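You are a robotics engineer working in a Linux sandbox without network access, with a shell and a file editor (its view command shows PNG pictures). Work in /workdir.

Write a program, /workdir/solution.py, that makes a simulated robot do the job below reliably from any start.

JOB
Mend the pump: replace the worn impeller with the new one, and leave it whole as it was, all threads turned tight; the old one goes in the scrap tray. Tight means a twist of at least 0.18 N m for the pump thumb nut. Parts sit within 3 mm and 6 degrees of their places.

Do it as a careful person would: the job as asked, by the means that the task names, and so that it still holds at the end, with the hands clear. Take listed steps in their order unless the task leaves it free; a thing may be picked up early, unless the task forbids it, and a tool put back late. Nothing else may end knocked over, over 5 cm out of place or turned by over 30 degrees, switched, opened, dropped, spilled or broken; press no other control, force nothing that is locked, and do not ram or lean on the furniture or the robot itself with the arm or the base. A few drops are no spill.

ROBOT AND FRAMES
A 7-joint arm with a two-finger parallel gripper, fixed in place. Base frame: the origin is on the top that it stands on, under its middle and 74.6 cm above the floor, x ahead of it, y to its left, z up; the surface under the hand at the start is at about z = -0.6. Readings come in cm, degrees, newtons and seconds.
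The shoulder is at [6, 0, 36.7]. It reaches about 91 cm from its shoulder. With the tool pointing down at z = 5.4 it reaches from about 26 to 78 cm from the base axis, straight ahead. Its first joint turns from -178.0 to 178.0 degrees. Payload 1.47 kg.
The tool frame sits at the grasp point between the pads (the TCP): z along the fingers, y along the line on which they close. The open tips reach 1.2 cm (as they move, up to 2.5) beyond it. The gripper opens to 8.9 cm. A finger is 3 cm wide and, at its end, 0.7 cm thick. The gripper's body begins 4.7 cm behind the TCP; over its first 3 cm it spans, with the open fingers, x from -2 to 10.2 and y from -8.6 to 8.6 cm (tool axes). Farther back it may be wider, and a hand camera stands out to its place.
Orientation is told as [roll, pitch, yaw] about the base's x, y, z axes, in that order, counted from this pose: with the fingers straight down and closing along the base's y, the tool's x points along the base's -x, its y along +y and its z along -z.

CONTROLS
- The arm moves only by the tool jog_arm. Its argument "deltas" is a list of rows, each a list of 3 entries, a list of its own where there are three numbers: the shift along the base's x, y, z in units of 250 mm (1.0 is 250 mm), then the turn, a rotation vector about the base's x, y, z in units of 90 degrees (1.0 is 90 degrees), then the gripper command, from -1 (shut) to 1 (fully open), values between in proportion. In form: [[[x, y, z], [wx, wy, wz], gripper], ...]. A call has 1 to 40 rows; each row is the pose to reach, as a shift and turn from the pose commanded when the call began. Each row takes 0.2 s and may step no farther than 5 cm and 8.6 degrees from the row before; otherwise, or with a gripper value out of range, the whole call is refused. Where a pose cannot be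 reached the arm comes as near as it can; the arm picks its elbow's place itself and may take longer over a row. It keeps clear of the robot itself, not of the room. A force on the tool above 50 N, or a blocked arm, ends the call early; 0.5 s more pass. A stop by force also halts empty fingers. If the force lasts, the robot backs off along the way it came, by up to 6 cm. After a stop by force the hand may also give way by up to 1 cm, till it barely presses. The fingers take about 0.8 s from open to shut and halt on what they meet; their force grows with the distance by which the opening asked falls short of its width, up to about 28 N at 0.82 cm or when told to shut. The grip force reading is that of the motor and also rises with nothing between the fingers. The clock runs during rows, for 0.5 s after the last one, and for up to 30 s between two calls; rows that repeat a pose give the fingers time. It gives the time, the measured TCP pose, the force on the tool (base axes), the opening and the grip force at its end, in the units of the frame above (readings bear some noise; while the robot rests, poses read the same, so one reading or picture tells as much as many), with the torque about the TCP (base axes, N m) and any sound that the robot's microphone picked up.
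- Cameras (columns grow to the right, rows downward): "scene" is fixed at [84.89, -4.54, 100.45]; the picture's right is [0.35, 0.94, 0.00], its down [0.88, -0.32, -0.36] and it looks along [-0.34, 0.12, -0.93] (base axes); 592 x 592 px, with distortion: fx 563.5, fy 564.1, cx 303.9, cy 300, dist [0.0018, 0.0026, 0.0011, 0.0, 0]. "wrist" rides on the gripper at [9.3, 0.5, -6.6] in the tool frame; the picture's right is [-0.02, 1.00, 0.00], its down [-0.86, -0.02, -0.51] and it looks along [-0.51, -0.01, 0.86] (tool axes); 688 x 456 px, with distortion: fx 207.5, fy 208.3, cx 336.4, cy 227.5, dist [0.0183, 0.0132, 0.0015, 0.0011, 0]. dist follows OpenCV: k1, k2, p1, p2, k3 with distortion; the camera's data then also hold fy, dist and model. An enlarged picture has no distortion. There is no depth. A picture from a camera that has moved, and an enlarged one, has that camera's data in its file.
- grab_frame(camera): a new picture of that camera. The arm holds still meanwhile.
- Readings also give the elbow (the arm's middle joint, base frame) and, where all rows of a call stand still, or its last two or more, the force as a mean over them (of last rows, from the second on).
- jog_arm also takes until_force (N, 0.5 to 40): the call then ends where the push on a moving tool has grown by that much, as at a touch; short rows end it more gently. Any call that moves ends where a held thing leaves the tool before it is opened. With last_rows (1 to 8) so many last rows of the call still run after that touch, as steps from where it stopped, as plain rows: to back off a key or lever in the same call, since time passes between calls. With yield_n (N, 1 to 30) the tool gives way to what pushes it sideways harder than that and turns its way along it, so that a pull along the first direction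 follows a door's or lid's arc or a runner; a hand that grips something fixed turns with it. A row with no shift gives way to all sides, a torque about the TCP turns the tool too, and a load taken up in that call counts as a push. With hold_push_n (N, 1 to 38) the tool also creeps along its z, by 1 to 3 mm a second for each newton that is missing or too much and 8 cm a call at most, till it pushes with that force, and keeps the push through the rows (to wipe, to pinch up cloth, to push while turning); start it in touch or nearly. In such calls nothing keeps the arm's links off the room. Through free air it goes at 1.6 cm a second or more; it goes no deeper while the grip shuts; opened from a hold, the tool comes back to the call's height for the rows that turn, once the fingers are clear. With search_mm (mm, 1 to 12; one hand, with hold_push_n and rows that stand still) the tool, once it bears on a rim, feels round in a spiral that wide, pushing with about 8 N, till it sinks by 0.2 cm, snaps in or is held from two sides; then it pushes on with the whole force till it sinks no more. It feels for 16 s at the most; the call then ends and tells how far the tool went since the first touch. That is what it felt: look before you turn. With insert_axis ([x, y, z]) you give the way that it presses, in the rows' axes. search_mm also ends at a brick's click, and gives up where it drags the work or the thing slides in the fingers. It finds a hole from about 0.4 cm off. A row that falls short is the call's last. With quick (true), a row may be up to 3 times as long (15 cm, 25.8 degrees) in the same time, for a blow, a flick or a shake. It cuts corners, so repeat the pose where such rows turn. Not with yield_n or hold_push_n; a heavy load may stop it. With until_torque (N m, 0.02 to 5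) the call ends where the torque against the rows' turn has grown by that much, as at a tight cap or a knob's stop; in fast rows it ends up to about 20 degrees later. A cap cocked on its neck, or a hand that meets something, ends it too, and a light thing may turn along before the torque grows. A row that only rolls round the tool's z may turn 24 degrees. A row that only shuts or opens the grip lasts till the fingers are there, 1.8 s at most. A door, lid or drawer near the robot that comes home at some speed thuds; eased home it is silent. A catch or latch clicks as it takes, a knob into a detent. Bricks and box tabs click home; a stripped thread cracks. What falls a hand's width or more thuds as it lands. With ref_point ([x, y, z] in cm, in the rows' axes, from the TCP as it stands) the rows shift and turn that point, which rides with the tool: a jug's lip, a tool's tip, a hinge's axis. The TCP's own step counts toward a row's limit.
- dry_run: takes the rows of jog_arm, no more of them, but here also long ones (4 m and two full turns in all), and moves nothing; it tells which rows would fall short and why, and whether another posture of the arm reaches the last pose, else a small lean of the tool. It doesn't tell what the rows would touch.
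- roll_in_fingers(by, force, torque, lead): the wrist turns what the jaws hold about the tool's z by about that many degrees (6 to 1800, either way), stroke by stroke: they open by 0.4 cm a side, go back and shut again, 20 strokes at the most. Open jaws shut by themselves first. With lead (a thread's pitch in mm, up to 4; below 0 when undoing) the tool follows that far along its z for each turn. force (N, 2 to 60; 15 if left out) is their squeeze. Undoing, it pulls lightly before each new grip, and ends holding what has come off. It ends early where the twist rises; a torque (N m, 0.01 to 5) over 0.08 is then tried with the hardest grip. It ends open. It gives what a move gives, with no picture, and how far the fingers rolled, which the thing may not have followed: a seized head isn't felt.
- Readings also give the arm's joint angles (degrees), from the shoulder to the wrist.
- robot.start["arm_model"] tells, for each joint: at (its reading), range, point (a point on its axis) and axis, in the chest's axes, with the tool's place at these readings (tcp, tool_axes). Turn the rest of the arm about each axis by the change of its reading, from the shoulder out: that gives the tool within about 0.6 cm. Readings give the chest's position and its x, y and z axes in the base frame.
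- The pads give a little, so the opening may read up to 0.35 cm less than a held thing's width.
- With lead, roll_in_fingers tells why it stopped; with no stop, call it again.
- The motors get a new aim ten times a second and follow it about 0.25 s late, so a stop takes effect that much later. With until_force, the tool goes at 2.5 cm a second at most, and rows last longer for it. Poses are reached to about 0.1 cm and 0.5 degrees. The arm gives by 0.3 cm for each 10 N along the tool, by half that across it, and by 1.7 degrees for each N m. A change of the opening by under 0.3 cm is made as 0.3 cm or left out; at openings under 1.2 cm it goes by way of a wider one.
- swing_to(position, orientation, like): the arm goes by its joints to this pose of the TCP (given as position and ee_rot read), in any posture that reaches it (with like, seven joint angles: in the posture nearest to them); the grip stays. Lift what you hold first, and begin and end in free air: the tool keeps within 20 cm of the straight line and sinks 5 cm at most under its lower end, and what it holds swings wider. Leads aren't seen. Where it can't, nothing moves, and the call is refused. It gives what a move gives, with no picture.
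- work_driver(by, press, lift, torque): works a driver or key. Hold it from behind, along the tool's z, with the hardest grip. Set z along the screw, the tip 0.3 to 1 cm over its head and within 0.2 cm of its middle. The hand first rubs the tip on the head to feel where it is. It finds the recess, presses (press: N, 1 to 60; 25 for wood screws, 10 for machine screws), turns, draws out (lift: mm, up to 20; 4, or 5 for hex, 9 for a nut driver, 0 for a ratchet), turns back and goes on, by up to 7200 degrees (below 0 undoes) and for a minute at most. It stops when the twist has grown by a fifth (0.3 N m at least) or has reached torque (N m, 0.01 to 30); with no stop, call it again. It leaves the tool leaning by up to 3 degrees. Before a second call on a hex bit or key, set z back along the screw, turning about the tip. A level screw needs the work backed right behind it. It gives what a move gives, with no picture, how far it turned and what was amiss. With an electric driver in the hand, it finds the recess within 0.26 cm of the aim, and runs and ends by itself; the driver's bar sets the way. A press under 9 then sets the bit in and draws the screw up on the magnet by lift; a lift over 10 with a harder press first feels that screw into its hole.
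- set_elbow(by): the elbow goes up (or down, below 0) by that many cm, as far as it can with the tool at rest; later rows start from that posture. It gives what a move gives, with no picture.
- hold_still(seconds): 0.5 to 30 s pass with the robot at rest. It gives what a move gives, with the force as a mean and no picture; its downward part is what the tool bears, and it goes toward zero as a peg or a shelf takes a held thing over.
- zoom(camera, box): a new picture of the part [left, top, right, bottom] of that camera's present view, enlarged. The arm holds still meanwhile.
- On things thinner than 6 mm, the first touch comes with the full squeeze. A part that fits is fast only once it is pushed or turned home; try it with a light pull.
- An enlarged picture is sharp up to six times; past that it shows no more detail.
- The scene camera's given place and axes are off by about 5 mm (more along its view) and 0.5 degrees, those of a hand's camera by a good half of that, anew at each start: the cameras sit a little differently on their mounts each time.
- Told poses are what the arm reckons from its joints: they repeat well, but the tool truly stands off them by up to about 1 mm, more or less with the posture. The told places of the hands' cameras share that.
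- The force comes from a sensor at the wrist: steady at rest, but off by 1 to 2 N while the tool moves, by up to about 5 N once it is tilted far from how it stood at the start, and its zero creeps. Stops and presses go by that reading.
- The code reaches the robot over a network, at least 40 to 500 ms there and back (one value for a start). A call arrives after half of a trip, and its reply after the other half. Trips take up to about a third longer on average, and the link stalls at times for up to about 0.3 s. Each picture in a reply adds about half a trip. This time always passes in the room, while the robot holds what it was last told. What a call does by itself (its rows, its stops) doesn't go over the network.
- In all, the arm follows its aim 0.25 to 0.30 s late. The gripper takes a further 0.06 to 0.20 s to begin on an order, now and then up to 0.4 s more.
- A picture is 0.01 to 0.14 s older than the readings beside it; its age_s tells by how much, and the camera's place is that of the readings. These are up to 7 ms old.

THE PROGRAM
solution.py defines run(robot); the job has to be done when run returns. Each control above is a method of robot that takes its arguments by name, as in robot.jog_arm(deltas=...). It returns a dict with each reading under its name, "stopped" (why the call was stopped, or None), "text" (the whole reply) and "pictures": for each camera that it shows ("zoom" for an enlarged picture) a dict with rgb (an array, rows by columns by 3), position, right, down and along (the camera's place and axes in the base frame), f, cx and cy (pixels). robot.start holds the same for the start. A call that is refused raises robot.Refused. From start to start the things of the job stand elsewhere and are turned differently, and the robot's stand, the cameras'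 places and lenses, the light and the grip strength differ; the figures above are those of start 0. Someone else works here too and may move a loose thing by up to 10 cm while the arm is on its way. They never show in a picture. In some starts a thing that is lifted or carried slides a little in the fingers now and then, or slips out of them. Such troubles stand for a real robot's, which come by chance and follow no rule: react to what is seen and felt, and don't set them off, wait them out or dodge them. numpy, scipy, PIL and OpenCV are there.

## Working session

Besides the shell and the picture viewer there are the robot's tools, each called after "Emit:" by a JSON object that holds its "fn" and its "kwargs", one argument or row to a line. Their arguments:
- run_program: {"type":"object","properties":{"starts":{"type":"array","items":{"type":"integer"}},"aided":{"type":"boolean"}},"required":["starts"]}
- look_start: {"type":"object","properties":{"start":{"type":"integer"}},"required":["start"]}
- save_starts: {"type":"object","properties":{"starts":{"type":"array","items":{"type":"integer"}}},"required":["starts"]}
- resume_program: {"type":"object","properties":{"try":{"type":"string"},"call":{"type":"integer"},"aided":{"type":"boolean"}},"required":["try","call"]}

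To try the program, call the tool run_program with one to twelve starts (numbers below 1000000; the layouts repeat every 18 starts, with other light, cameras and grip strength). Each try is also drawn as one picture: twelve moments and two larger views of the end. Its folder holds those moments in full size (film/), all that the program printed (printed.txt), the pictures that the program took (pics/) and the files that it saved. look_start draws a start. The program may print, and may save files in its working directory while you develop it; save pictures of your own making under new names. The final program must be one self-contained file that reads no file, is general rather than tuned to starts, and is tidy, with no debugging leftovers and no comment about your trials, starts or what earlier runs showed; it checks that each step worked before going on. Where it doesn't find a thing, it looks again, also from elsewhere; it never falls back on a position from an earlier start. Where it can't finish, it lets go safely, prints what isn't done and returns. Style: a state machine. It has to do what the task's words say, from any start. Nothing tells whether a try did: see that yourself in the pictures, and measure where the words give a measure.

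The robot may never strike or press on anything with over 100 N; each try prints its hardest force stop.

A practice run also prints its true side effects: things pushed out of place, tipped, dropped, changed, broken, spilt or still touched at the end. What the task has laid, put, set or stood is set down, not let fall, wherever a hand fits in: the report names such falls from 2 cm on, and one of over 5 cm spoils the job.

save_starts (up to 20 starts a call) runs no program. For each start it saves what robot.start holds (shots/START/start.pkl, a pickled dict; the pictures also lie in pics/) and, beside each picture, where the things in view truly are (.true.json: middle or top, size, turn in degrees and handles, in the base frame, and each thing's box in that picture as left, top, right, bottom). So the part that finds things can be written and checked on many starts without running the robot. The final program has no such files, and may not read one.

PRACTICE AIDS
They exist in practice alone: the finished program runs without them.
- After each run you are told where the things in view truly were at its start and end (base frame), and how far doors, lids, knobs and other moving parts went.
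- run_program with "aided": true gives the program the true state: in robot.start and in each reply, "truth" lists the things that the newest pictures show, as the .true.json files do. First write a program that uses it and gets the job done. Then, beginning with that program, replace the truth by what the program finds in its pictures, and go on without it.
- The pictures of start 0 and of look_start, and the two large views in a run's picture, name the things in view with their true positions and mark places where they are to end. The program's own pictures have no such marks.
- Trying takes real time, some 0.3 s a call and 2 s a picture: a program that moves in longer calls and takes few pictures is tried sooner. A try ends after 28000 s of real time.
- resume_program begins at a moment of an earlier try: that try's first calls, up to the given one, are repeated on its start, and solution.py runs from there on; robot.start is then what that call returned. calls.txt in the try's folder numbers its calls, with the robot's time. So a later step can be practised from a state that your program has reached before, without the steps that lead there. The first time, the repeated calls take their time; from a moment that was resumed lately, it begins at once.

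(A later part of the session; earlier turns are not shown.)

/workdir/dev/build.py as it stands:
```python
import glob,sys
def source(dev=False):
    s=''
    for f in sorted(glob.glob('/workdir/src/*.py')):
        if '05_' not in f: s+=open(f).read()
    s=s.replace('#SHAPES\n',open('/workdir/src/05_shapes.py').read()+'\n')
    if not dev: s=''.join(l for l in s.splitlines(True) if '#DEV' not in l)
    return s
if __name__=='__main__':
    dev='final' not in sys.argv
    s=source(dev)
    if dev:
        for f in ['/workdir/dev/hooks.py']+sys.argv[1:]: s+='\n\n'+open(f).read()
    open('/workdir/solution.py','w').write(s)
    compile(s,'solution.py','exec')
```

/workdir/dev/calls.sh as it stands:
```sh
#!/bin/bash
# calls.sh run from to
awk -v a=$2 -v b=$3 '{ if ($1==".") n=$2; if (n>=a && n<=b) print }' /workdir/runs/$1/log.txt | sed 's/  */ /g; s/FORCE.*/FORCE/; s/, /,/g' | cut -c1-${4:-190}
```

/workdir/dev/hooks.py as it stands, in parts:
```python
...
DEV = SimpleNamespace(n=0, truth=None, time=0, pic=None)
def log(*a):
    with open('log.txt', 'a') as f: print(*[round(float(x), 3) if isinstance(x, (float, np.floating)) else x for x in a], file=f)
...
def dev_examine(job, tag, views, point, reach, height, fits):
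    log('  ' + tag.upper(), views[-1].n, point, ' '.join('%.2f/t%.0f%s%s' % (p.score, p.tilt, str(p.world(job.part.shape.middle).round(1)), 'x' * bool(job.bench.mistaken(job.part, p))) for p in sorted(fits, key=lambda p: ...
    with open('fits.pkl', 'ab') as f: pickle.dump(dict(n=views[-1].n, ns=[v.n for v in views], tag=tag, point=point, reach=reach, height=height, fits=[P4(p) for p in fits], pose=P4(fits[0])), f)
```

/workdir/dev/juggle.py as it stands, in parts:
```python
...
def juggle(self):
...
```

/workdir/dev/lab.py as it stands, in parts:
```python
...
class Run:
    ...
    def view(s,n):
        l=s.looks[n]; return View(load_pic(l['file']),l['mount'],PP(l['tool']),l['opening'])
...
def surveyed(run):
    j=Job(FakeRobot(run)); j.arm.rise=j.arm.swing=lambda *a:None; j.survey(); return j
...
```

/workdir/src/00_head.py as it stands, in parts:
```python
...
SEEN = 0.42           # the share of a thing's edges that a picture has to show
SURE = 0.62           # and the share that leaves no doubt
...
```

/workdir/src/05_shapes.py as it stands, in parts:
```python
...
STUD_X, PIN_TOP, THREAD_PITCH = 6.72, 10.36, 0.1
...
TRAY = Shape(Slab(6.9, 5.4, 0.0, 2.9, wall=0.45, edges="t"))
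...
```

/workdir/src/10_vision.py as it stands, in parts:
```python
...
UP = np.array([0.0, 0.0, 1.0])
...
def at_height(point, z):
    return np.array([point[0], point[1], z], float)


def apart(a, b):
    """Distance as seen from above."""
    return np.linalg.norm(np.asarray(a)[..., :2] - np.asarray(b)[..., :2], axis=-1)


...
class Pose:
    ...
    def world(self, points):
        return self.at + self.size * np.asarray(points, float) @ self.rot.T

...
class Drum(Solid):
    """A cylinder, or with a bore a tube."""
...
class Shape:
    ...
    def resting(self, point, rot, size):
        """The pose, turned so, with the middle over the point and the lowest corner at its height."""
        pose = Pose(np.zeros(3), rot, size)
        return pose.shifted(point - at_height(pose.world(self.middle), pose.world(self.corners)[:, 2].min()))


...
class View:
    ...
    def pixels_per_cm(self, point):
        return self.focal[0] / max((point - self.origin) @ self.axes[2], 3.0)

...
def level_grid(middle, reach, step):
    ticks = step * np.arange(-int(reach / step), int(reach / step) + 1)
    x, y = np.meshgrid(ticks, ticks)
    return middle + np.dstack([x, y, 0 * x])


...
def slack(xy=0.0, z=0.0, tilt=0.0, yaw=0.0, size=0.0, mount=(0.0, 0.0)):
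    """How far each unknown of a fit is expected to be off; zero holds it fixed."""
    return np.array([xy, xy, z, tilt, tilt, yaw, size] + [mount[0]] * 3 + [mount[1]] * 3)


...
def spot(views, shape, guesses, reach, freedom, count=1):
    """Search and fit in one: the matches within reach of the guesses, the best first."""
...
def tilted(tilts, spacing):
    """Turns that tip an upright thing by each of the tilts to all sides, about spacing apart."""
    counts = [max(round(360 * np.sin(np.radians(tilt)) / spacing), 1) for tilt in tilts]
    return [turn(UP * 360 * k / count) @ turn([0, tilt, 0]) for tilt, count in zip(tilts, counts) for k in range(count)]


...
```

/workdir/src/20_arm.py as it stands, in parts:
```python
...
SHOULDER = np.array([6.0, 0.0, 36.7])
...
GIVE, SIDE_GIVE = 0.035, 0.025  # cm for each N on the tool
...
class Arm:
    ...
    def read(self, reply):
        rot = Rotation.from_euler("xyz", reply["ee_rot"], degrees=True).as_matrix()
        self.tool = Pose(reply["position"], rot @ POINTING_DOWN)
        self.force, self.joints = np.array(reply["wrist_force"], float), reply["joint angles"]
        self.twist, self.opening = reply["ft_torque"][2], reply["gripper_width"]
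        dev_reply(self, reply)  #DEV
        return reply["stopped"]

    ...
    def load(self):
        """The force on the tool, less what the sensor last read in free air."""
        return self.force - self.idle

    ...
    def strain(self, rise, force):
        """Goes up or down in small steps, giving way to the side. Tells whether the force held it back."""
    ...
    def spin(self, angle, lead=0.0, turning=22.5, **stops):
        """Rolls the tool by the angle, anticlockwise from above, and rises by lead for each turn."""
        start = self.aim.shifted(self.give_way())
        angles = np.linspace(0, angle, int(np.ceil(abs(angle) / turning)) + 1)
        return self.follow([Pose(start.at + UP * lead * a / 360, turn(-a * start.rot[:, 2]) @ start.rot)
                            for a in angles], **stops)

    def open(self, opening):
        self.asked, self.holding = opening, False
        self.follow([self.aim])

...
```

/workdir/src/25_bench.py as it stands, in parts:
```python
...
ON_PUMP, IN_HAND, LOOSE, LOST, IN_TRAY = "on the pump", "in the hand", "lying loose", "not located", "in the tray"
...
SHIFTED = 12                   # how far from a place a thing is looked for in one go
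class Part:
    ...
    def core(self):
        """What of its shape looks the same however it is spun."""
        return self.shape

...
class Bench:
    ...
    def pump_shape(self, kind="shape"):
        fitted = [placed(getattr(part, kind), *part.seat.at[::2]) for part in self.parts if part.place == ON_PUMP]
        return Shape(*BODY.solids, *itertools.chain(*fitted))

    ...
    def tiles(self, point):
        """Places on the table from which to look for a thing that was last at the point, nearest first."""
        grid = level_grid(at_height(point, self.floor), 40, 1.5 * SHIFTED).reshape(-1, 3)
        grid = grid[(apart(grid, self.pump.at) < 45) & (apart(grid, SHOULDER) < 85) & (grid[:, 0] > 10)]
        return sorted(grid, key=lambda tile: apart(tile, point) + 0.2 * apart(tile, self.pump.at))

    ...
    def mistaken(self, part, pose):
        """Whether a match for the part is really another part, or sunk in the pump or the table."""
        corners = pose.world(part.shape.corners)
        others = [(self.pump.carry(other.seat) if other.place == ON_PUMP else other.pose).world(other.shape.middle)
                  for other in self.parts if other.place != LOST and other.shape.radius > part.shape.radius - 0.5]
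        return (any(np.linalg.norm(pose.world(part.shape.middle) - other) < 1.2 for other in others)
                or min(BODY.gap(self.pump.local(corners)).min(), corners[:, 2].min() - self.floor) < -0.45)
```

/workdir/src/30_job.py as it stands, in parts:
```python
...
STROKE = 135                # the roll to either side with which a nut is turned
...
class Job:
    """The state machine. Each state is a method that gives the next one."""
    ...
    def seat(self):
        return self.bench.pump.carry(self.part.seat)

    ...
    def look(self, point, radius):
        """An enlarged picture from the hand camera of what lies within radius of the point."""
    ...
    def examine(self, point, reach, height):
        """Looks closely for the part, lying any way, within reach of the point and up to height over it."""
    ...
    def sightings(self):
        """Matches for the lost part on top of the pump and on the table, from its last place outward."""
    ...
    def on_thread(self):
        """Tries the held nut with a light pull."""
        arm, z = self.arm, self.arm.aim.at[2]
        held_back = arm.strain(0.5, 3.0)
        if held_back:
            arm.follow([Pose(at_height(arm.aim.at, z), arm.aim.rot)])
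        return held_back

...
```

```bash
cd /workdir && cat > dev/ed.py <<'E'
class F:
    def __init__(s,n): import glob; s.p=glob.glob('/workdir/src/%s*'%n)[0]; s.s=open(s.p).read()
    def rep(s,a,b):
        assert s.s.count(a)==1,(s.s.count(a),a); s.s=s.s.replace(a,b); s.save()
    def span(s,a,b,new):
        i=s.s.index(a); j=s.s.index(b,i+1); s.s=s.s[:i]+new+s.s[j:]; s.save()
    def save(s): open(s.p,'w').write(s.s)
E
python3 - <<'E'
import sys; sys.path.insert(0,'dev')
from ed import F
v=F('10')
v.rep("step = max(0.07, reach / 150, 1 / views[0].pixels_per_cm(guesses[0].at))","step = max(0.07, np.sqrt(reach) / 23, 1 / views[0].pixels_per_cm(guesses[0].at))")
v.rep("(max(0.15, 1.5 * step), 0.1, 0.05))","np.geomspace(2 * step, 0.05, 4))")
j=F('30')
j.rep("""            views.append(self.look(point, radius))
        return views
""","""            views.append(self.look(point, radius))
            views[-1].screens = [(self.bench.pump_shape(), self.bench.pump), (TRAY, self.bench.tray)]
        return views
""")
j.rep("""        for view in views:
            view.screens = [(self.bench.pump_shape(), self.bench.pump), (TRAY, self.bench.tray)]
        windows""","""        windows""")
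j.span("            guesses = [part.core.resting(place + 0.2","    # ------------------------------------------------------------ handling","""            guesses = [part.core.resting(place + UP * z, rot, bench.pump.size) for z in (0, 0.6)
                       for rot in tilted((0, part.side, 180), 15)]
            hints = spot(views, part.core, guesses, SHIFTED, slack(xy=0.5, z=0.3, tilt=8), 24)
            dev_examine(self, 'tile', views, place, SHIFTED, 0, hints)  #DEV
            points = []
            for hint in hints:
                point = at_height(hint.world(part.core.middle), bench.floor)
                if len(points) < (3 if hint.score > HINT else 1) and all(apart(point, other) > 2 for other in points) and not bench.mistaken(part, hint):
                    points.append(point)
                    yield self.examine(point, 1.0 + 0.5 * part.core.radius, 1.0)

""")
j.rep("pose = next((pose for pose in self.sightings() if pose.score > SURE), None)","pose = next((pose for pose in self.sightings() if pose.score > SEEN), None)")
h=F('00')
h.rep("SEEN = 0.42 ","HINT = 0.29           # the share of a thing's edges that is worth a closer look\nSEEN = 0.42 ")
b=F('25')
b.span("        grid = level_grid(at_height(point, self.floor), 40","    def in_tray","""        for stagger in (0, 0.75 * SHIFTED):
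            grid = level_grid(at_height(point + stagger, self.floor), 60, 1.5 * SHIFTED).reshape(-1, 3)
            grid = grid[(apart(grid, self.pump.at) < 50) & (apart(grid, SHOULDER) < 85) & (grid[:, 0] > 10)]
            yield from sorted(grid, key=lambda tile: apart(tile, point) + 0.2 * apart(tile, self.pump.at))

""")
b.rep("< -0.45)","< -0.38)")
s=F('05'); s.rep("Drum(0.96, 0.0, 1.45","Drum(0.945, 0.0, 1.45")
E
cat >> dev/juggle.py <<'E'
_sightings = Job.sightings
Job.sightings = lambda self: itertools.islice(_sightings(self), 10)
E
cat > tmp/v6.py <<'E'
exec(open('/workdir/dev/lab.py').read())
import os
seen=set()
for d in sorted(glob.glob('/workdir/runs/01[0-4]_start*'),reverse=True):
    k=d.split('start')[1]
    if k in seen or len(glob.glob(d+'/pics/*_scene.png'))<2: continue
    seen.add(k); t=time.time(); j=surveyed(os.path.basename(d)); b=j.bench
    old=[l for l in open(d+'/log.txt') if l.startswith('calibrated')]
    print(k,'%.0fs'%(time.time()-t),*['%s %.2f'%(p.at.round(1),p.score) for p in (b.pump,b.tray,j.spare.pose)],old[0][:35] if old else '')
E
python3 tmp/v6.py; ls runs
```

```text
7 3s [52.5 12.6  0.1] 0.85 [76.4 20.4  0. ] 0.72 [24.8 14.6  0.8] 0.87 calibrated [52.36 12.89 -0.37] 167.
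6 3s [38.1 19.  -0.1] 0.79 [59.9 18.4  0. ] 0.61 [20.8 19.1  0.8] 0.86 calibrated [37.8  19.01 -0.62] 119.
4 3s [40.1 10.5 -0.2] 0.82 [62.4 16.9  0. ] 0.66 [18.8 13.9  0.8] 0.88 calibrated [40.76 10.72 -0.86] 164.
0 3s [45.  10.  -0.1] 0.80 [76.1 10.1  0. ] 0.65 [32.9 20.9  0.8] 0.80 calibrated [44.25 10.32 -0.71] 112.
12 3s [44.8  3.7 -0.3] 0.83 [68.3  8.4 -0. ] 0.68 [20.   7.6  0.8] 0.83 calibrated [45.2   3.76 -0.8 ] 31.6
5 3s [40.6 19.5  0. ] 0.78 [64.1 10.7  0. ] 0.63 [18.3 16.3  0.8] 0.83 calibrated [41.3  19.13 -0.53] 128.
3 3s [52.5 30.4  0.4] 0.83 [32.2 30.6  0. ] 0.70 [73.8 20.8  0.8] 0.82 calibrated [52.08 30.66 -0.78] 130.
2 3s [42.4 19.3 -0.2] 0.77 [68.7 20.4  0. ] 0.68 [21.6 16.8  0.8] 0.85 calibrated [43.76 18.81 -0.2 ] 13.3
1 3s [47.8 20.8 -0.1] 0.81 [65.5 28.6  0. ] 0.70 [25.7 18.4  0.8] 0.83 calibrated [47.98 20.06 -0.76] -0.5
9 3s [41.2  2.3  0.6] 0.82 [62.6 11.4  0. ] 0.62 [22.4 10.3  0.8] 0.84 calibrated [41.04  2.04 -0.25] 33.9
002_start12
003_start12
004_start12
005_start7
006_start2
006_start7
007_start7
008_start7
009_start0
009_start1
009_start10
009_start15
009_start3
009_start4
009_start6
009_start9
010_start0
010_start12
010_start3
010_start7
011_start0
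011_start12
011_start3
011_start9
012_start0
012_start1
012_start12
012_start2
012_start3
012_start4
012_start5
012_start6
013_start12
013_start7
014_start0
014_start4
014_start6
014_start7
```

```bash
cd /workdir && ls shots | tr '\n' ' ' && cat > dev/plan.py <<'E'
# plan.py 7=BAa,,,,,,:0 ...  -> tmp/plan.py and dev build
import sys,pickle,os
d={}
for a in sys.argv[1:]:
    n,r=a.split('='); p,stop=r.split(':')
    key=round(float(pickle.load(open('/workdir/shots/%s/start.pkl'%n,'rb'))['pictures']['scene']['position'][2]),2)
    assert key not in d
    d[key]=((p.split(',')+['']*7)[:7],int(stop))
open('/workdir/tmp/plan.py','w').write('''PLANS = %r
_begin = dev_begin
def dev_begin(job, state):
    global PLAN, STOP
    z = job.robot.start['pictures']['scene']['position'][2]
    p, STOP = PLANS[min(PLANS, key=lambda k: abs(k - z))]
    PLAN = [list(s) for s in p]; log('PLAN', p, STOP)
    return _begin(job, state)
'''%d)
os.system('cd /workdir && python3 dev/build.py dev/juggle.py tmp/plan.py')
E
python3 dev/plan.py 7=BAAA:0 6=AABE:0 0=BAEa:0 4=BAAE:0 3=,,aAB:2 5=,,,aABE:3 9=,,,,aABA:4 12=,,,,,aAB,aAB:9
```

```text
0 1 10 11 12 13 14 15 16 17 18 19 2 3 4 5 6 7 8 9 
```

Emit:
{"fn": "run_program", "kwargs": {
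  "starts": [12,9,5,3,7,6,0,4],
  "aided": true
}}

```text
start 12: the program crashed; ended at 417 s after 242 calls; force stops 0; side effects: none; picture: runs/015_start12/film.png
truly, at the start (base frame, cm): drain pump middle [44.8, 4.5, 4.4], turned 32.0 degrees; new impeller middle [20.4, 7.8, 1.0], turned -123.0 degrees; lint strainer middle [45.2, 3.8, 9.6], turned 32.0 degrees; pump cover middle [45.2, 3.8, 11.6], turned 32.0 degrees; pump thumb nut middle [39.3, 0.1, 9.9], turned 32.0 degrees; pump thumb nut middle [51.1, 7.4, 9.9], turned 32.0 degrees; drainer scrap top [69.5, 8.9, -0.5], turned -36.0 degrees; spare part board middle [20.9, 10.9, -0.5], turned -20.0 degrees
truly, at the end (base frame, cm): drain pump middle [43.8, 4.5, 4.4], turned 30.0 degrees; new impeller middle [20.4, 7.8, 1.0], turned -123.0 degrees; lint strainer middle [61.3, -5.2, 0.7], turned 30.0 degrees; pump cover middle [33.2, 25.8, 2.2], turned 45.0 degrees; shaft cap middle [43.4, -12.2, 0.0], turned -105.0 degrees; pump thumb nut middle [47.3, 20.9, 0.0], turned -106.0 degrees; pump thumb nut middle [51.3, -11.1, 0.0], turned -143.0 degrees; worn impeller middle [44.2, 3.7, 10.2], turned 24.0 degrees; drainer scrap top [69.5, 8.9, -0.5], turned -36.0 degrees; spare part board middle [20.9, 10.9, -0.5], turned -20.0 degrees; scrap tray middle [69.5, 8.9, 0.6], turned -36.0 degrees; pump leaflet middle [47.2, 46.8, 12.4], turned -5.0 degrees
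Setback with the worn impeller in scrap: forced.
Traceback (most recent call last):
  File "solution.py", line 1574, in run
    Job(robot).run()
    ~~~~~~~~~~~~~~^^
  File "solution.py", line 1033, in run
    state = state()
  File "solution.py", line 1520, in locate
    pose = next((pose for pose in self.sightings() if pose.score > SEEN), None)
  File "solution.py", line 1520, in <genexpr>
    pose = next((pose for pose in self.sightings() if pose.score > SEEN), None)
                                  ~~~~~~~~~~~~~~^^
  File "solution.py", line 1180, in sightings
    for place in sorted(tops + bench.tiles(part.middle), key=lambda place: np.linalg.norm(place - part.middle)):
                        ~~~~~^~~~~~~~~~~~~~~~~~~~~~~~~~
TypeError: can only concatenate list (not "generator") to list

start 9: the program crashed; ended at 451 s after 194 calls; force stops 0; side effects: none; picture: runs/015_start9/film.png
truly, at the start (base frame, cm): drain pump middle [40.6, 2.6, 4.7], turned 34.0 degrees; new impeller middle [22.2, 10.2, 1.4], turned 42.0 degrees; lint strainer middle [41.0, 2.0, 9.5], turned 34.0 degrees; pump cover middle [41.0, 2.0, 11.4], turned 34.0 degrees; pump thumb nut middle [35.6, -1.6, 10.0], turned 131.0 degrees; pump thumb nut middle [46.4, 5.6, 10.0], turned 78.0 degrees; drainer scrap top [62.6, 11.0, 0.1], turned 18.0 degrees; scrap tray middle [62.6, 11.0, 1.2], turned 18.0 degrees; spare part board middle [21.9, 11.0, 0.1], turned 2.0 degrees
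truly, at the end (base frame, cm): drain pump middle [40.2, 2.6, 4.7], turned 34.0 degrees; new impeller middle [22.2, 10.2, 1.4], turned 42.0 degrees; lint strainer middle [31.7, -13.1, 1.2], turned 135.0 degrees; pump cover middle [38.8, 24.9, 2.6], turned 30.0 degrees; shaft cap middle [40.3, -0.4, 7.7], turned -57.0 degrees; pump thumb nut middle [55.1, -5.9, 0.5], turned 85.0 degrees; pump thumb nut middle [49.1, -11.9, 0.5], turned 7.0 degrees; worn impeller middle [40.6, 2.0, 7.6], turned 34.0 degrees; drainer scrap top [62.6, 11.0, 0.1], turned 18.0 degrees; spare part board middle [21.9, 11.0, 0.1], turned 2.0 degrees; scrap tray middle [62.6, 11.0, 1.2], turned 18.0 degrees
Setback with the shaft cap in park: forced.
Traceback (most recent call last):
  File "solution.py", line 1574, in run
    Job(robot).run()
    ~~~~~~~~~~~~~~^^
  File "solution.py", line 1033, in run
    state = state()
  File "solution.py", line 1520, in locate
    pose = next((pose for pose in self.sightings() if pose.score > SEEN), None)
  File "solution.py", line 1520, in <genexpr>
    pose = next((pose for pose in self.sightings() if pose.score > SEEN), None)
                                  ~~~~~~~~~~~~~~^^
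  File "solution.py", line 1180, in sightings
    for place in sorted(tops + bench.tiles(part.middle), key=lambda place: np.linalg.norm(place - part.middle)):
                        ~~~~~^~~~~~~~~~~~~~~~~~~~~~~~~~
TypeError: can only concatenate list (not "generator") to list

start 5: the program crashed; ended at 306 s after 156 calls; force stops 0; side effects: none; picture: runs/015_start5/film.png
truly, at the start (base frame, cm): drain pump middle [42.0, 19.6, 4.7], turned -51.0 degrees; new impeller middle [18.9, 15.8, 1.4], turned -77.0 degrees; lint strainer middle [41.3, 19.1, 9.7], turned -51.0 degrees; pump cover middle [41.3, 19.1, 11.7], turned -51.0 degrees; pump thumb nut middle [37.1, 24.4, 10.1], turned -178.0 degrees; pump thumb nut middle [45.6, 13.9, 10.2], turned 145.0 degrees; drainer scrap top [65.2, 10.5, -0.1], turned -20.0 degrees; pump leaflet middle [43.6, 49.3, 12.8], turned -6.0 degrees; spare part board middle [18.1, 12.3, -0.1], turned -10.0 degrees; purple t-shirt middle [-6.0, 51.9, 2.8], its own corners (two of the hem, then the upper outer ends) [[-6.1, 45.7, -0.3], [-5.6, 51.0, -0.3], [4.4, 54.2, -0.4], [-13.5, 47.3, -0.4]], the middle of its top edge [-3.9, 60.8, 0.0], 19% lying open
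truly, at the end (base frame, cm): drain pump middle [41.8, 19.6, 4.7], turned -51.0 degrees; new impeller middle [18.9, 15.8, 1.4], turned -77.0 degrees; lint strainer middle [41.2, 19.1, 9.7], turned -51.0 degrees; pump cover middle [34.3, -3.8, 2.6], turned -11.0 degrees; shaft cap middle [41.2, 19.1, 9.8], turned -51.0 degrees; pump thumb nut middle [47.5, 4.2, 0.4], turned 172.0 degrees; pump thumb nut middle [32.3, 33.2, 0.4], turned 38.0 degrees; worn impeller middle [41.2, 19.1, 7.8], turned -51.0 degrees; drainer scrap top [65.2, 10.5, -0.1], turned -20.0 degrees; spare part board middle [18.1, 12.3, -0.1], turned -10.0 degrees; scrap tray middle [65.2, 10.5, 1.0], turned -20.0 degrees; pump leaflet middle [43.6, 49.3, 12.8], turned -6.0 degrees
Setback with the strainer in park: forced.
Traceback (most recent call last):
  File "solution.py", line 1574, in run
    Job(robot).run()
    ~~~~~~~~~~~~~~^^
  File "solution.py", line 1033, in run
    state = state()
  File "solution.py", line 1520, in locate
    pose = next((pose for pose in self.sightings() if pose.score > SEEN), None)
  File "solution.py", line 1520, in <genexpr>
    pose = next((pose for pose in self.sightings() if pose.score > SEEN), None)
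                                  ~~~~~~~~~~~~~~^^
  File "solution.py", line 1180, in sightings
    for place in sorted(tops + bench.tiles(part.middle), key=lambda place: np.linalg.norm(place - part.middle)):
                        ~~~~~^~~~~~~~~~~~~~~~~~~~~~~~~~
TypeError: can only concatenate list (not "generator") to list

start 3: the program crashed; ended at 300 s after 160 calls; force stops 0; side effects: none; picture: runs/015_start3/film.png
truly, at the start (base frame, cm): drain pump middle [51.5, 30.2, 4.3], turned 130.0 degrees; new impeller middle [73.4, 21.2, 1.0], turned -105.0 degrees; lint strainer middle [52.1, 30.7, 9.2], turned 130.0 degrees; pump cover middle [52.1, 30.7, 11.1], turned 130.0 degrees; pump thumb nut middle [56.3, 25.7, 9.6], turned -130.0 degrees; pump thumb nut middle [47.8, 35.7, 9.5], turned 1.0 degrees; drainer scrap top [31.3, 31.2, -0.4], turned 152.0 degrees; scrap tray middle [31.3, 31.2, 0.7], turned 152.0 degrees
truly, at the end (base frame, cm): drain pump middle [51.3, 30.1, 4.3], turned 131.0 degrees; new impeller middle [73.4, 21.2, 1.0], turned -105.0 degrees; lint strainer middle [51.9, 30.5, 9.2], turned 130.0 degrees; pump cover middle [51.8, 30.6, 11.1], turned 131.0 degrees; pump thumb nut middle [40.0, 41.7, 0.1], turned -97.0 degrees; pump thumb nut middle [49.0, 14.7, 0.1], turned -61.0 degrees; worn impeller middle [51.9, 30.6, 7.3], turned 131.0 degrees; drainer scrap top [31.3, 31.2, -0.4], turned 152.0 degrees; scrap tray middle [31.3, 31.2, 0.7], turned 152.0 degrees; spare part board middle [72.5, 23.6, -0.4], turned 175.0 degrees; pump leaflet middle [52.7, -8.8, 12.5], turned 174.0 degrees
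Setback with the cover in park: forced.
Traceback (most recent call last):
  File "solution.py", line 1574, in run
    Job(robot).run()
    ~~~~~~~~~~~~~~^^
  File "solution.py", line 1033, in run
    state = state()
  File "solution.py", line 1520, in locate
    pose = next((pose for pose in self.sightings() if pose.score > SEEN), None)
  File "solution.py", line 1520, in <genexpr>
    pose = next((pose for pose in self.sightings() if pose.score > SEEN), None)
                                  ~~~~~~~~~~~~~~^^
  File "solution.py", line 1180, in sightings
    for place in sorted(tops + bench.tiles(part.middle), key=lambda place: np.linalg.norm(place - part.middle)):
                        ~~~~~^~~~~~~~~~~~~~~~~~~~~~~~~~
TypeError: can only concatenate list (not "generator") to list

start 7: the program crashed; ended at 139 s after 73 calls; force stops 0; side effects: none; picture: runs/015_start7/film.png
truly, at the start (base frame, cm): drain pump middle [52.5, 13.7, 4.7], turned -12.0 degrees; new impeller middle [24.7, 14.8, 1.4], turned 117.0 degrees; lint strainer middle [52.3, 12.9, 9.7], turned -12.0 degrees; pump cover middle [52.3, 12.9, 11.7], turned -12.0 degrees; pump thumb nut middle [45.8, 14.3, 10.1], turned -5.0 degrees; pump thumb nut middle [58.9, 11.5, 10.1], turned 27.0 degrees; drainer scrap top [76.4, 20.9, 0.0], turned -3.0 degrees
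truly, at the end (base frame, cm): drain pump middle [52.5, 13.6, 4.7], turned -12.0 degrees; new impeller middle [24.7, 14.8, 1.4], turned 117.0 degrees; lint strainer middle [52.3, 12.9, 9.7], turned -12.0 degrees; pump cover middle [52.4, 12.9, 11.7], turned -12.0 degrees; pump thumb nut middle [51.4, 35.1, 0.4], turned -87.0 degrees; pump thumb nut middle [58.9, 11.5, 10.1], turned 27.0 degrees; drainer scrap top [76.4, 20.9, 0.0], turned -3.0 degrees
Setback with the thumb nut in park: it slipped out of the fingers.
Traceback (most recent call last):
  File "solution.py", line 1574, in run
    Job(robot).run()
    ~~~~~~~~~~~~~~^^
  File "solution.py", line 1033, in run
    state = state()
  File "solution.py", line 1520, in locate
    pose = next((pose for pose in self.sightings() if pose.score > SEEN), None)
  File "solution.py", line 1520, in <genexpr>
    pose = next((pose for pose in self.sightings() if pose.score > SEEN), None)
                                  ~~~~~~~~~~~~~~^^
  File "solution.py", line 1180, in sightings
    for place in sorted(tops + bench.tiles(part.middle), key=lambda place: np.linalg.norm(place - part.middle)):
                        ~~~~~^~~~~~~~~~~~~~~~~~~~~~~~~~
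TypeError: can only concatenate list (not "generator") to list

start 6: the program crashed; ended at 177 s after 91 calls; force stops 0; side effects: none; picture: runs/015_start6/film.png
truly, at the start (base frame, cm): drain pump middle [38.5, 19.4, 4.6], turned -60.0 degrees; new impeller middle [20.4, 19.0, 1.2], turned 100.0 degrees; lint strainer middle [37.8, 19.0, 9.7], turned -60.0 degrees; pump cover middle [37.8, 19.0, 11.7], turned -60.0 degrees; pump thumb nut middle [34.4, 24.9, 10.0], turned -60.0 degrees; pump thumb nut middle [41.2, 13.1, 10.2], turned -100.0 degrees; drainer scrap top [59.6, 19.2, -0.2], turned 30.0 degrees; scrap tray middle [59.6, 19.2, 0.9], turned 30.0 degrees; pump leaflet middle [31.2, 54.8, 12.6], turned 5.0 degrees; spare part board middle [16.2, 17.0, -0.2], turned 17.0 degrees
truly, at the end (base frame, cm): 
Setback with the thumb nut in park: forced.
Traceback (most recent call last):
  File "solution.py", line 1574, in run
    Job(robot).run()
    ~~~~~~~~~~~~~~^^
  File "solution.py", line 1033, in run
    state = state()
  File "solution.py", line 1520, in locate
    pose = next((pose for pose in self.sightings() if pose.score > SEEN), None)
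  File "solution.py", line 1520, in <genexpr>
    pose = next((pose for pose in self.sightings() if pose.score > SEEN), None)
                                  ~~~~~~~~~~~~~~^^
  File "solution.py", line 1180, in sightings
    for place in sorted(tops + bench.tiles(part.middle), key=lambda place: np.linalg.norm(place - part.middle)):
                        ~~~~~^~~~~~~~~~~~~~~~~~~~~~~~~~
TypeError: can only concatenate list (not "generator") to list

start 0: the program crashed; ended at 129 s after 68 calls; force stops 0; side effects: none; picture: runs/015_start0/film.png
truly, at the start (base frame, cm): drain pump middle [45.0, 10.6, 4.6], turned -68.0 degrees; new impeller middle [31.9, 21.7, 1.0], turned -60.0 degrees; lint strainer middle [44.3, 10.3, 9.7], turned -68.0 degrees; pump cover middle [44.3, 10.3, 11.7], turned -68.0 degrees; pump thumb nut middle [41.7, 16.6, 10.1], turned -13.0 degrees; pump thumb nut middle [46.9, 4.1, 10.1], turned 61.0 degrees; drainer scrap top [75.7, 10.9, -0.2], turned 22.0 degrees; spare part board middle [29.0, 15.9, -0.2], turned -4.0 degrees; scrap tray middle [75.7, 10.9, 0.9], turned 22.0 degrees; pump leaflet middle [48.0, 51.5, 12.7], turned -4.0 degrees
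truly, at the end (base frame, cm): drain pump middle [45.0, 10.7, 4.6], turned -67.0 degrees; new impeller middle [31.9, 21.7, 1.0], turned -60.0 degrees; lint strainer middle [44.3, 10.4, 9.7], turned -67.0 degrees; pump cover middle [44.3, 10.4, 11.7], turned -67.0 degrees; pump thumb nut middle [38.7, 23.4, 0.3], turned -145.0 degrees; pump thumb nut middle [46.9, 4.1, 10.1], turned 62.0 degrees; drainer scrap top [75.7, 10.9, -0.2], turned 22.0 degrees; spare part board middle [29.0, 15.9, -0.2], turned -4.0 degrees
Setback with the thumb nut in park: it slipped out of the fingers.
Traceback (most recent call last):
  File "solution.py", line 1574, in run
    Job(robot).run()
    ~~~~~~~~~~~~~~^^
  File "solution.py", line 1033, in run
    state = state()
  File "solution.py", line 1520, in locate
    pose = next((pose for pose in self.sightings() if pose.score > SEEN), None)
  File "solution.py", line 1520, in <genexpr>
    pose = next((pose for pose in self.sightings() if pose.score > SEEN), None)
                                  ~~~~~~~~~~~~~~^^
  File "solution.py", line 1180, in sightings
    for place in sorted(tops + bench.tiles(part.middle), key=lambda place: np.linalg.norm(place - part.middle)):
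                        ~~~~~^~~~~~~~~~~~~~~~~~~~~~~~~~
TypeError: can only concatenate list (not "generator") to list

start 4: the program crashed; ended at 168 s after 78 calls; force stops 0; side effects: none; picture: runs/015_start4/film.png
truly, at the start (base frame, cm): drain pump middle [41.0, 11.5, 4.5], turned -16.0 degrees; new impeller middle [19.3, 14.2, 1.0], turned 18.0 degrees; lint strainer middle [40.8, 10.7, 9.6], turned -16.0 degrees; pump cover middle [40.8, 10.7, 11.7], turned -16.0 degrees; pump thumb nut middle [34.1, 12.6, 9.9], turned -16.0 degrees; pump thumb nut middle [47.4, 8.8, 10.1], turned 136.0 degrees; drainer scrap top [63.6, 17.3, -0.4], turned 4.0 degrees; scrap tray middle [63.6, 17.3, 0.7], turned 4.0 degrees; spare part board middle [22.9, 15.0, -0.4], turned 4.0 degrees
truly, at the end (base frame, cm): drain pump middle [41.0, 11.5, 4.5], turned -16.0 degrees; new impeller middle [19.3, 14.2, 1.0], turned 18.0 degrees; lint strainer middle [40.8, 10.7, 9.6], turned -16.0 degrees; pump cover middle [40.8, 10.7, 11.7], turned -16.0 degrees; pump thumb nut middle [43.5, 31.5, 0.3], turned -111.0 degrees; pump thumb nut middle [47.4, 8.8, 10.1], turned 136.0 degrees; drainer scrap top [63.6, 17.3, -0.4], turned 4.0 degrees; spare part board middle [22.9, 15.0, -0.4], turned 4.0 degrees
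Setback with the thumb nut in park: forced.
Traceback (most recent call last):
  File "solution.py", line 1574, in run
    Job(robot).run()
    ~~~~~~~~~~~~~~^^
  File "solution.py", line 1033, in run
    state = state()
  File "solution.py", line 1520, in locate
    pose = next((pose for pose in self.sightings() if pose.score > SEEN), None)
  File "solution.py", line 1520, in <genexpr>
    pose = next((pose for pose in self.sightings() if pose.score > SEEN), None)
                                  ~~~~~~~~~~~~~~^^
  File "solution.py", line 1180, in sightings
    for place in sorted(tops + bench.tiles(part.middle), key=lambda place: np.linalg.norm(place - part.middle)):
                        ~~~~~^~~~~~~~~~~~~~~~~~~~~~~~~~
TypeError: can only concatenate list (not "generator") to list
```

```bash
cd /workdir && python3 - <<'E'
import sys; sys.path.insert(0,'dev')
from ed import F
j=F('30')
j.rep("""        for place in sorted(tops + bench.tiles(part.middle), key=lambda place: np.linalg.norm(place - part.middle)):
""","""        places = sorted(tops + bench.tiles(part.middle), key=lambda place: np.linalg.norm(place - part.middle))
        for place in places + bench.tiles(part.middle + 0.75 * SHIFTED):
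""")
b=F('25')
b.span("        for stagger in","    def in_tray","""        grid = level_grid(at_height(point, self.floor), 60, 1.5 * SHIFTED).reshape(-1, 3)
        grid = grid[(apart(grid, self.pump.at) < 50) & (apart(grid, SHOULDER) < 85) & (grid[:, 0] > 10)]
        return sorted(grid, key=lambda tile: apart(tile, point) + 0.2 * apart(tile, self.pump.at))

""")
E
cat >> dev/hooks.py <<'E'
def run(robot):
    import traceback, contextlib
    try:
        with open('out.txt', 'w') as f, contextlib.redirect_stdout(f): Job(robot).run()
        lines = open('out.txt').read().splitlines(); print(len(lines), 'lines;', lines[-1][:70] if lines else '')
    except Exception:
        log(traceback.format_exc()); print('CRASH', traceback.format_exc().splitlines()[-1])
E
cat > dev/scores.py <<'E'
import sys,glob,re,collections
d=collections.defaultdict(list)
for a in sys.argv[1:]:
    for f in glob.glob('/workdir/runs/%s_start*/log.txt'%a):
        for l in open(f):
            m=re.match(r'  FIT (\d+) (.*) score ([\d.]+)',l)
            if m and 'examined' not in l: d[m[2]].append((float(m[3]),f.split('/')[-2].replace('_start','/')+':'+m[1]))
for k,v in sorted(d.items()):
    v.sort(); print('%-22s n=%3d med %.2f  low'%(k,len(v),v[len(v)//2][0]),' '.join('%.2f(%s)'%x for x in v[:3]))
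E
python3 dev/scores.py 015; grep -n 'STATE' runs/015_start12/log.txt | tail -4; grep 'FIT.*pump' runs/015_start12/log.txt | cut -c1-70 | tail -5
```

```text
cover lying            n=  3 med 0.92  low 0.67(015/5:140) 0.92(015/9:155) 0.93(015/12:171)
cover seated           n=  4 med 0.80  low 0.79(015/5:125) 0.80(015/12:156) 0.80(015/3:150)
pump                   n= 35 med 0.82  low 0.62(015/9:17) 0.67(015/0:17) 0.69(015/9:77)
pump near              n= 22 med 0.75  low 0.59(015/9:80) 0.63(015/9:160) 0.64(015/9:140)
shaft cap lying        n=  1 med 0.90  low 0.90(015/12:214)
shaft cap seated       n=  2 med 0.95  low 0.92(015/9:181) 0.95(015/12:197)
strainer lying         n=  2 med 0.90  low 0.87(015/12:191) 0.90(015/9:175)
strainer seated        n=  3 med 0.84  low 0.80(015/5:146) 0.84(015/12:177) 0.84(015/9:161)
thumb nut lying        n=  8 med 0.90  low 0.86(015/9:135) 0.86(015/9:75) 0.89(015/3:79)
thumb nut seated       n= 12 med 0.97  low 0.91(015/5:21) 0.92(015/0:21) 0.92(015/5:75)
worn impeller seated   n=  1 med 0.76  low 0.76(015/12:220)
266:STATE scrap worn impeller call 236 t 407.8
274:STATE regroup worn impeller call 241 t 415.6
276:STATE choose worn impeller call 242 t 416.8
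277:STATE locate worn impeller call 242 t 416.8
  FIT 193 pump score 0.88 [44.32  3.8   4.86] yaw 29.6 tilt 0.0 d(tool
  FIT 196 pump near score 0.88 [44.33  3.8  -0.81] yaw 29.8 tilt 0.0 d
  FIT 216 pump score 0.89 [44.2   3.76  4.5 ] yaw 29.5 tilt 0.0 d(tool
  FIT 219 pump near score 0.83 [44.22  3.77 -0.81] yaw 29.7 tilt 0.0 d
  FIT 238 pump score 0.93 [44.21  3.79  4.5 ] yaw 29.6 tilt 0.0 d(tool
```

```bash
cd /workdir && grep 'FIT.*pump' runs/015_start12/log.txt | cut -c1-70 | head -9; dev/calls.sh 015_start12 156 172 | sed 's/ J \[.*//' | cut -c1-150
```

```text
  FIT 11 pump score 0.85 [45.2   3.76  6.72] yaw 31.7 tilt 0.0 d(tool)
  FIT 17 pump score 0.89 [45.21  3.76  6.98] yaw 31.7 tilt 0.0 d(tool)
  FIT 20 pump near score 0.83 [45.22  3.79 -0.81] yaw 31.8 tilt 0.0 d(
  FIT 83 pump score 0.87 [45.16  3.86  6.98] yaw 32.4 tilt 0.0 d(tool)
  FIT 86 pump near score 0.75 [45.14  3.76 -0.81] yaw 32.3 tilt 0.0 d(
  FIT 152 pump score 0.79 [44.25  3.74  6.98] yaw 29.7 tilt 0.0 d(tool
  FIT 155 pump near score 0.75 [44.26  3.78 -0.81] yaw 29.8 tilt 0.0 d
  FIT 173 pump score 0.80 [44.29  3.79  5.21] yaw 29.6 tilt 0.0 d(tool
  FIT 176 pump near score 0.81 [44.33  3.79 -0.81] yaw 29.7 tilt 0.0 d
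 . 157 283.8 move<settle [44.26,3.8,17.83] [-0.1,-0.1,-150.1] F [0.1,0.0,-0.2] T -0.01 w 6.47
 . 158 286.7 feel<take [44.27,3.81,11.88] [-0.1,-0.1,-150.1] F [0.4,0.2,-0.2] T 0.0 w 6.47
 . 159 288.4 open<grip [44.33,3.8,11.91] [0.0,0.1,-150.2] F [-0.1,0.5,2.8] T 0.01 w 5.72
STATE pull_off cover call 159 t 288.4
 . 160 290.2 feel<pull_off [44.29,3.78,13.55] [0.0,0.1,-150.2] F [0.2,0.2,-0.6] T -0.01 w 5.72
STATE choose cover call 160 t 290.2
STATE park cover call 160 t 290.2
SET DOWN 0.14 [33.31 25.83 2.53] roll 1.6 lean 0.0 tilt 0.1
 . 162 295.1 move<travel [33.24,25.85,19.63] [0.2,0.1,-134.9] F [0.5,-0.1,-0.5] T 0.0 w 5.72
 . 163 300.1 feel<travel [33.26,25.88,8.98] [0.3,0.1,-134.9] F [0.2,0.2,-0.8] T 0.0 w 5.72
 . 164 303.1 feel<set_down [33.35,25.84,3.3] [0.3,0.1,-134.9] F [0.2,0.0,-0.6] T 0.0 w 5.72
 . 165 305.4 feel<set_down [33.36,25.87,2.53] [0.2,0.1,-134.9] F [0.3,0.0,0.5] T 0.0 w 5.72 stopped in row 9: FORCE
 . 166 306.3 strain<feel [33.32,25.82,2.51] [0.1,0.2,-134.9] F [0.1,0.2,1.4] T 0.03 w 5.72
 . 167 307.3 strain<feel [33.33,25.83,2.51] [0.1,0.2,-134.9] F [0.3,-0.8,4.5] T -0.03 w 5.72
 . 168 308.1 ease<set_down [33.31,25.83,2.52] [0.2,0.2,-134.9] F [-0.1,-0.3,0.5] T 0.0 w 5.72
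 . 169 309.1 open<release [33.3,25.83,2.51] [0.2,0.1,-134.9] F [0.3,-0.1,-0.2] T 0.0 w 6.63
 . 170 310.8 move<rise [33.31,25.78,19.67] [0.2,0.2,-134.9] F [0.5,0.1,0.2] T -0.02 w 6.63
 FIT 171 cover lying score 0.93 [33.3 25.81 2.28] yaw 45.0 tilt 0.0 d(tool) [0.05 0. 0. ] TRUE [33.2,25.8,2.2] 45.0 0
STATE choose cover call 171 t 310.8
STATE grip_fitted strainer call 171 t 310.8
 . 172 313.1 move<travel [39.28,3.24,19.71] [0.0,-0.2,-174.6] F [0.4,-0.1,-0.3] T -0.01 w 5.36
 FIT 173 pump score 0.80 [44.29 3.79 5.21] yaw 29.6 tilt 0.0 d(tool) [ 0.03 -0.01 -0. ] TRUE [43.9,4.5,4.4] 30.0 0
```

```bash
cd /workdir && dev/calls.sh 015_start12 87 140 | sed 's/ J \[.*//' | cut -c1-120
```

```text
 . 88 162.7 move<settle [39.28,0.06,15.22] [-0.1,-0.1,47.3] F [0.4,-0.2,0.1] T -0.02 w 3.48
 . 89 164.7 feel<take [39.37,0.07,12.23] [-0.1,-0.1,47.3] F [0.4,-0.1,0.0] T -0.02 w 3.48
 . 90 165.8 open<grip [39.34,0.09,12.21] [-0.1,-0.1,47.4] F [-0.8,0.3,1.9] T 0.12 w 2.68
STATE unscrew thumb nut call 90 t 165.8
 . 91 169.0 spin<unscrew [39.35,0.07,12.26] [0.3,0.2,-42.6] F [1.8,1.2,0.1] T 0.01 w 2.55
 . 92 170.0 strain<on_thread [39.21,0.11,12.27] [0.2,0.2,-42.8] F [1.9,1.1,-7.4] T 0.01 w 2.55
 . 93 170.8 on_thread<unscrew [39.22,0.11,12.27] [0.1,0.2,-42.8] F [-3.8,0.4,1.9] T -0.05 w 2.55
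 . 94 172.3 open<release [39.22,0.11,12.26] [0.1,0.2,-42.8] F [0.4,-0.2,0.1] T -0.01 w 3.48
 . 95 175.7 spin<regrip [39.39,0.13,12.29] [0.1,0.1,44.9] F [0.5,-1.1,0.0] T -0.02 w 3.48
 . 96 176.9 open<grip [39.31,0.24,12.28] [0.2,0.1,45.3] F [-1.5,2.7,1.6] T 0.0 w 2.55
 . 97 180.1 spin<unscrew [39.28,0.08,12.32] [-0.1,0.0,-44.7] F [-4.0,-2.9,6.2] T -0.03 w 2.55
 . 98 181.0 strain<on_thread [39.02,0.17,12.5] [-0.2,0.2,-44.8] F [1.3,0.8,-11.1] T 0.01 w 2.55
 . 99 181.8 on_thread<unscrew [38.95,0.02,12.32] [0.2,0.4,-45.1] F [-9.3,-2.6,5.8] T -0.03 w 2.55
 . 100 183.6 open<release [38.98,0.02,12.33] [0.2,0.4,-45.1] F [0.2,-0.2,0.2] T -0.01 w 3.48
 . 101 186.8 spin<regrip [39.2,0.2,12.34] [-0.1,0.0,45.2] F [0.5,-0.2,-0.2] T -0.02 w 3.48
 . 102 188.1 open<grip [39.08,0.31,12.28] [0.2,0.1,45.4] F [-2.3,2.3,0.8] T -0.02 w 2.55
 . 103 191.3 spin<unscrew [38.99,0.01,12.34] [-0.1,-0.3,-45.2] F [0.5,-4.2,0.1] T -0.01 w 2.55
 . 104 192.3 strain<on_thread [38.94,0.1,12.35] [-0.2,-0.2,-45.0] F [-1.4,-2.6,-4.5] T -0.01 w 2.55
 . 105 193.2 on_thread<unscrew [38.93,0.09,12.32] [-0.2,0.0,-45.0] F [-7.1,-1.5,1.4] T 0.03 w 2.55
 . 106 195.3 open<release [38.95,0.1,12.33] [-0.2,0.0,-45.0] F [0.3,-0.2,0.0] T 0.0 w 3.48
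 . 107 198.6 spin<regrip [39.11,0.14,12.41] [0.0,0.1,44.9] F [0.3,-0.2,0.3] T -0.01 w 3.48
 . 108 199.8 open<grip [38.92,0.3,12.36] [0.4,0.2,45.5] F [-5.2,4.7,2.6] T -0.02 w 2.73
 . 109 203.1 spin<unscrew [38.82,0.11,12.42] [0.0,0.0,-45.0] F [1.2,-2.6,0.1] T -0.02 w 2.73
 . 110 204.0 strain<on_thread [38.79,0.23,12.52] [0.0,0.0,-44.8] F [1.0,-0.4,-3.4] T -0.05 w 2.73
 . 111 204.8 on_thread<unscrew [38.75,0.17,12.45] [0.0,0.3,-44.9] F [-6.4,0.2,0.6] T -0.02 w 2.73
 . 112 206.6 open<release [38.77,0.17,12.45] [0.0,0.3,-44.9] F [0.3,-0.1,0.1] T -0.01 w 3.64
 . 113 209.8 spin<regrip [39.01,0.16,12.52] [0.2,0.1,45.2] F [0.2,-0.1,0.0] T 0.0 w 3.64
 . 114 210.9 open<grip [38.83,0.35,12.45] [0.6,0.2,45.4] F [-4.3,3.6,2.5] T 0.01 w 2.73
 . 115 214.1 spin<unscrew [38.76,0.15,12.5] [-0.2,0.1,-44.8] F [-5.2,-2.6,5.8] T -0.03 w 2.73
 . 116 215.1 strain<on_thread [38.52,0.34,12.67] [0.1,0.1,-44.5] F [2.5,1.1,-11.1] T 0.0 w 2.73
 . 117 215.8 on_thread<unscrew [38.49,0.25,12.54] [-0.1,0.4,-44.7] F [-7.1,0.2,5.2] T -0.03 w 2.68
 . 118 217.7 open<release [38.5,0.25,12.54] [-0.1,0.4,-44.7] F [0.3,-0.1,0.0] T -0.01 w 3.59
 . 119 220.8 spin<regrip [38.8,0.25,12.54] [0.0,0.2,45.5] F [-0.2,0.0,0.1] T -0.02 w 3.59
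 . 120 222.0 open<grip [38.58,0.43,12.47] [0.5,0.3,45.6] F [-2.4,3.9,0.0] T -0.03 w 2.76
 . 121 225.2 spin<unscrew [38.54,0.2,12.53] [0.0,-0.2,-44.7] F [0.6,-2.8,0.0] T -0.03 w 2.76
 . 122 226.1 strain<on_thread [38.45,0.28,12.58] [0.0,0.0,-44.6] F [-0.8,0.9,-2.8] T 0.0 w 2.76
 . 123 227.1 strain<on_thread [38.62,0.24,12.78] [0.1,-0.1,-44.6] F [0.7,0.9,-10.2] T 0.01 w 2.76
 . 124 227.9 on_thread<unscrew [38.49,0.13,12.52] [0.2,0.2,-44.8] F [-6.3,-2.7,-0.9] T 0.04 w 2.76
 . 125 229.7 open<release [38.53,0.13,12.54] [0.2,0.2,-44.8] F [0.4,-0.1,0.0] T -0.01 w 3.69
 . 126 232.8 spin<regrip [38.76,0.28,12.62] [0.0,0.1,45.4] F [0.6,-0.3,0.0] T -0.03 w 3.69
 . 127 234.0 open<grip [38.51,0.44,12.57] [0.4,0.2,45.4] F [-3.4,4.2,1.2] T -0.01 w 2.76
 . 128 237.2 spin<unscrew [38.48,0.23,12.63] [0.1,-0.1,-44.6] F [-1.2,-2.5,0.2] T -0.02 w 2.76
 . 129 238.2 strain<on_thread [38.37,0.35,12.66] [0.0,-0.1,-44.5] F [-1.1,0.4,-5.8] T -0.02 w 2.76
 . 130 238.9 on_thread<unscrew [38.41,0.29,12.65] [-0.1,0.1,-44.5] F [-9.4,-1.4,3.3] T -0.02 w 2.76
 . 131 240.7 open<release [38.44,0.28,12.66] [0.0,0.1,-44.4] F [0.5,-0.3,0.3] T -0.01 w 3.69
 . 132 243.9 spin<regrip [38.5,0.34,12.71] [-0.1,-0.2,45.4] F [-0.1,-0.3,0.1] T -0.01 w 3.69
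 . 133 245.1 open<grip [38.35,0.48,12.66] [0.4,-0.2,45.6] F [-3.5,3.8,1.3] T -0.02 w 2.76
 . 134 248.2 spin<unscrew [38.4,0.27,12.78] [-0.1,0.0,-44.5] F [-1.0,-3.7,-0.1] T -0.01 w 2.76
 . 135 249.2 strain<on_thread [38.45,0.38,12.94] [0.0,0.1,-44.4] F [0.1,-0.2,-0.9] T -0.01 w 2.76
 . 136 250.2 strain<on_thread [38.45,0.36,13.02] [0.0,0.1,-44.5] F [0.1,-0.1,-0.8] T -0.02 w 2.76
 . 137 251.2 strain<on_thread [38.44,0.39,13.1] [0.0,0.1,-44.5] F [0.3,0.0,-0.5] T -0.02 w 2.76
 . 138 252.1 strain<on_thread [38.54,0.36,13.28] [0.0,0.1,-44.5] F [0.4,-0.2,-0.7] T -0.01 w 2.76
STATE park thumb nut call 138 t 252.1
SET DOWN 0.222 [47.12 20.75 2.31] roll 3.226 lean 0.0 tilt 0.141
 . 140 258.5 move<travel [47.15,20.76,19.66] [0.1,-0.1,-150.0] F [0.0,-0.2,-0.8] T -0.01 w 2.76
```

```bash
cd /workdir && python3 - <<'E'
import sys; sys.path.insert(0,'dev')
from ed import F
a=F('20')
a.rep("def strain(self, rise, force):","def strain(self, rise, force, stride=0.35):")
a.rep("np.clip(GIVE * missing + 0.05, 0.1, 0.35)","min(max(GIVE * missing + 0.05, 0.1), stride)")
j=F('30')
j.rep("arm.strain(0.5, 3.0)","arm.strain(0.45, 3.0, stride=0.07)")
j.span("        for _ in range(14):","                part.place = IN_HAND\n                return self.park","""        proud = part.pose.at[2] - self.seat.at[2]
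        for _ in range(14):
            self.arm.spin(2 * STROKE, THREAD_PITCH)
            proud += THREAD_PITCH * STROKE / 180
            if proud > THREAD_LENGTH / 2 and not self.on_thread():
""")
s=F('05'); s.rep("STUD_X, PIN_TOP, THREAD_PITCH = 6.72, 10.36, 0.1","STUD_X, PIN_TOP, THREAD_PITCH, THREAD_LENGTH = 6.72, 10.36, 0.1, 0.56")
E
python3 dev/plan.py 7=BAAA:0 6=AABE:0 0=BAEa:0 4=BAAE:0 3=,,aAB:2 5=,,,aABE:3 9=,,,,aABA:4 12=,,,,,aAB,aAB:9
```

```text
(no output)
```

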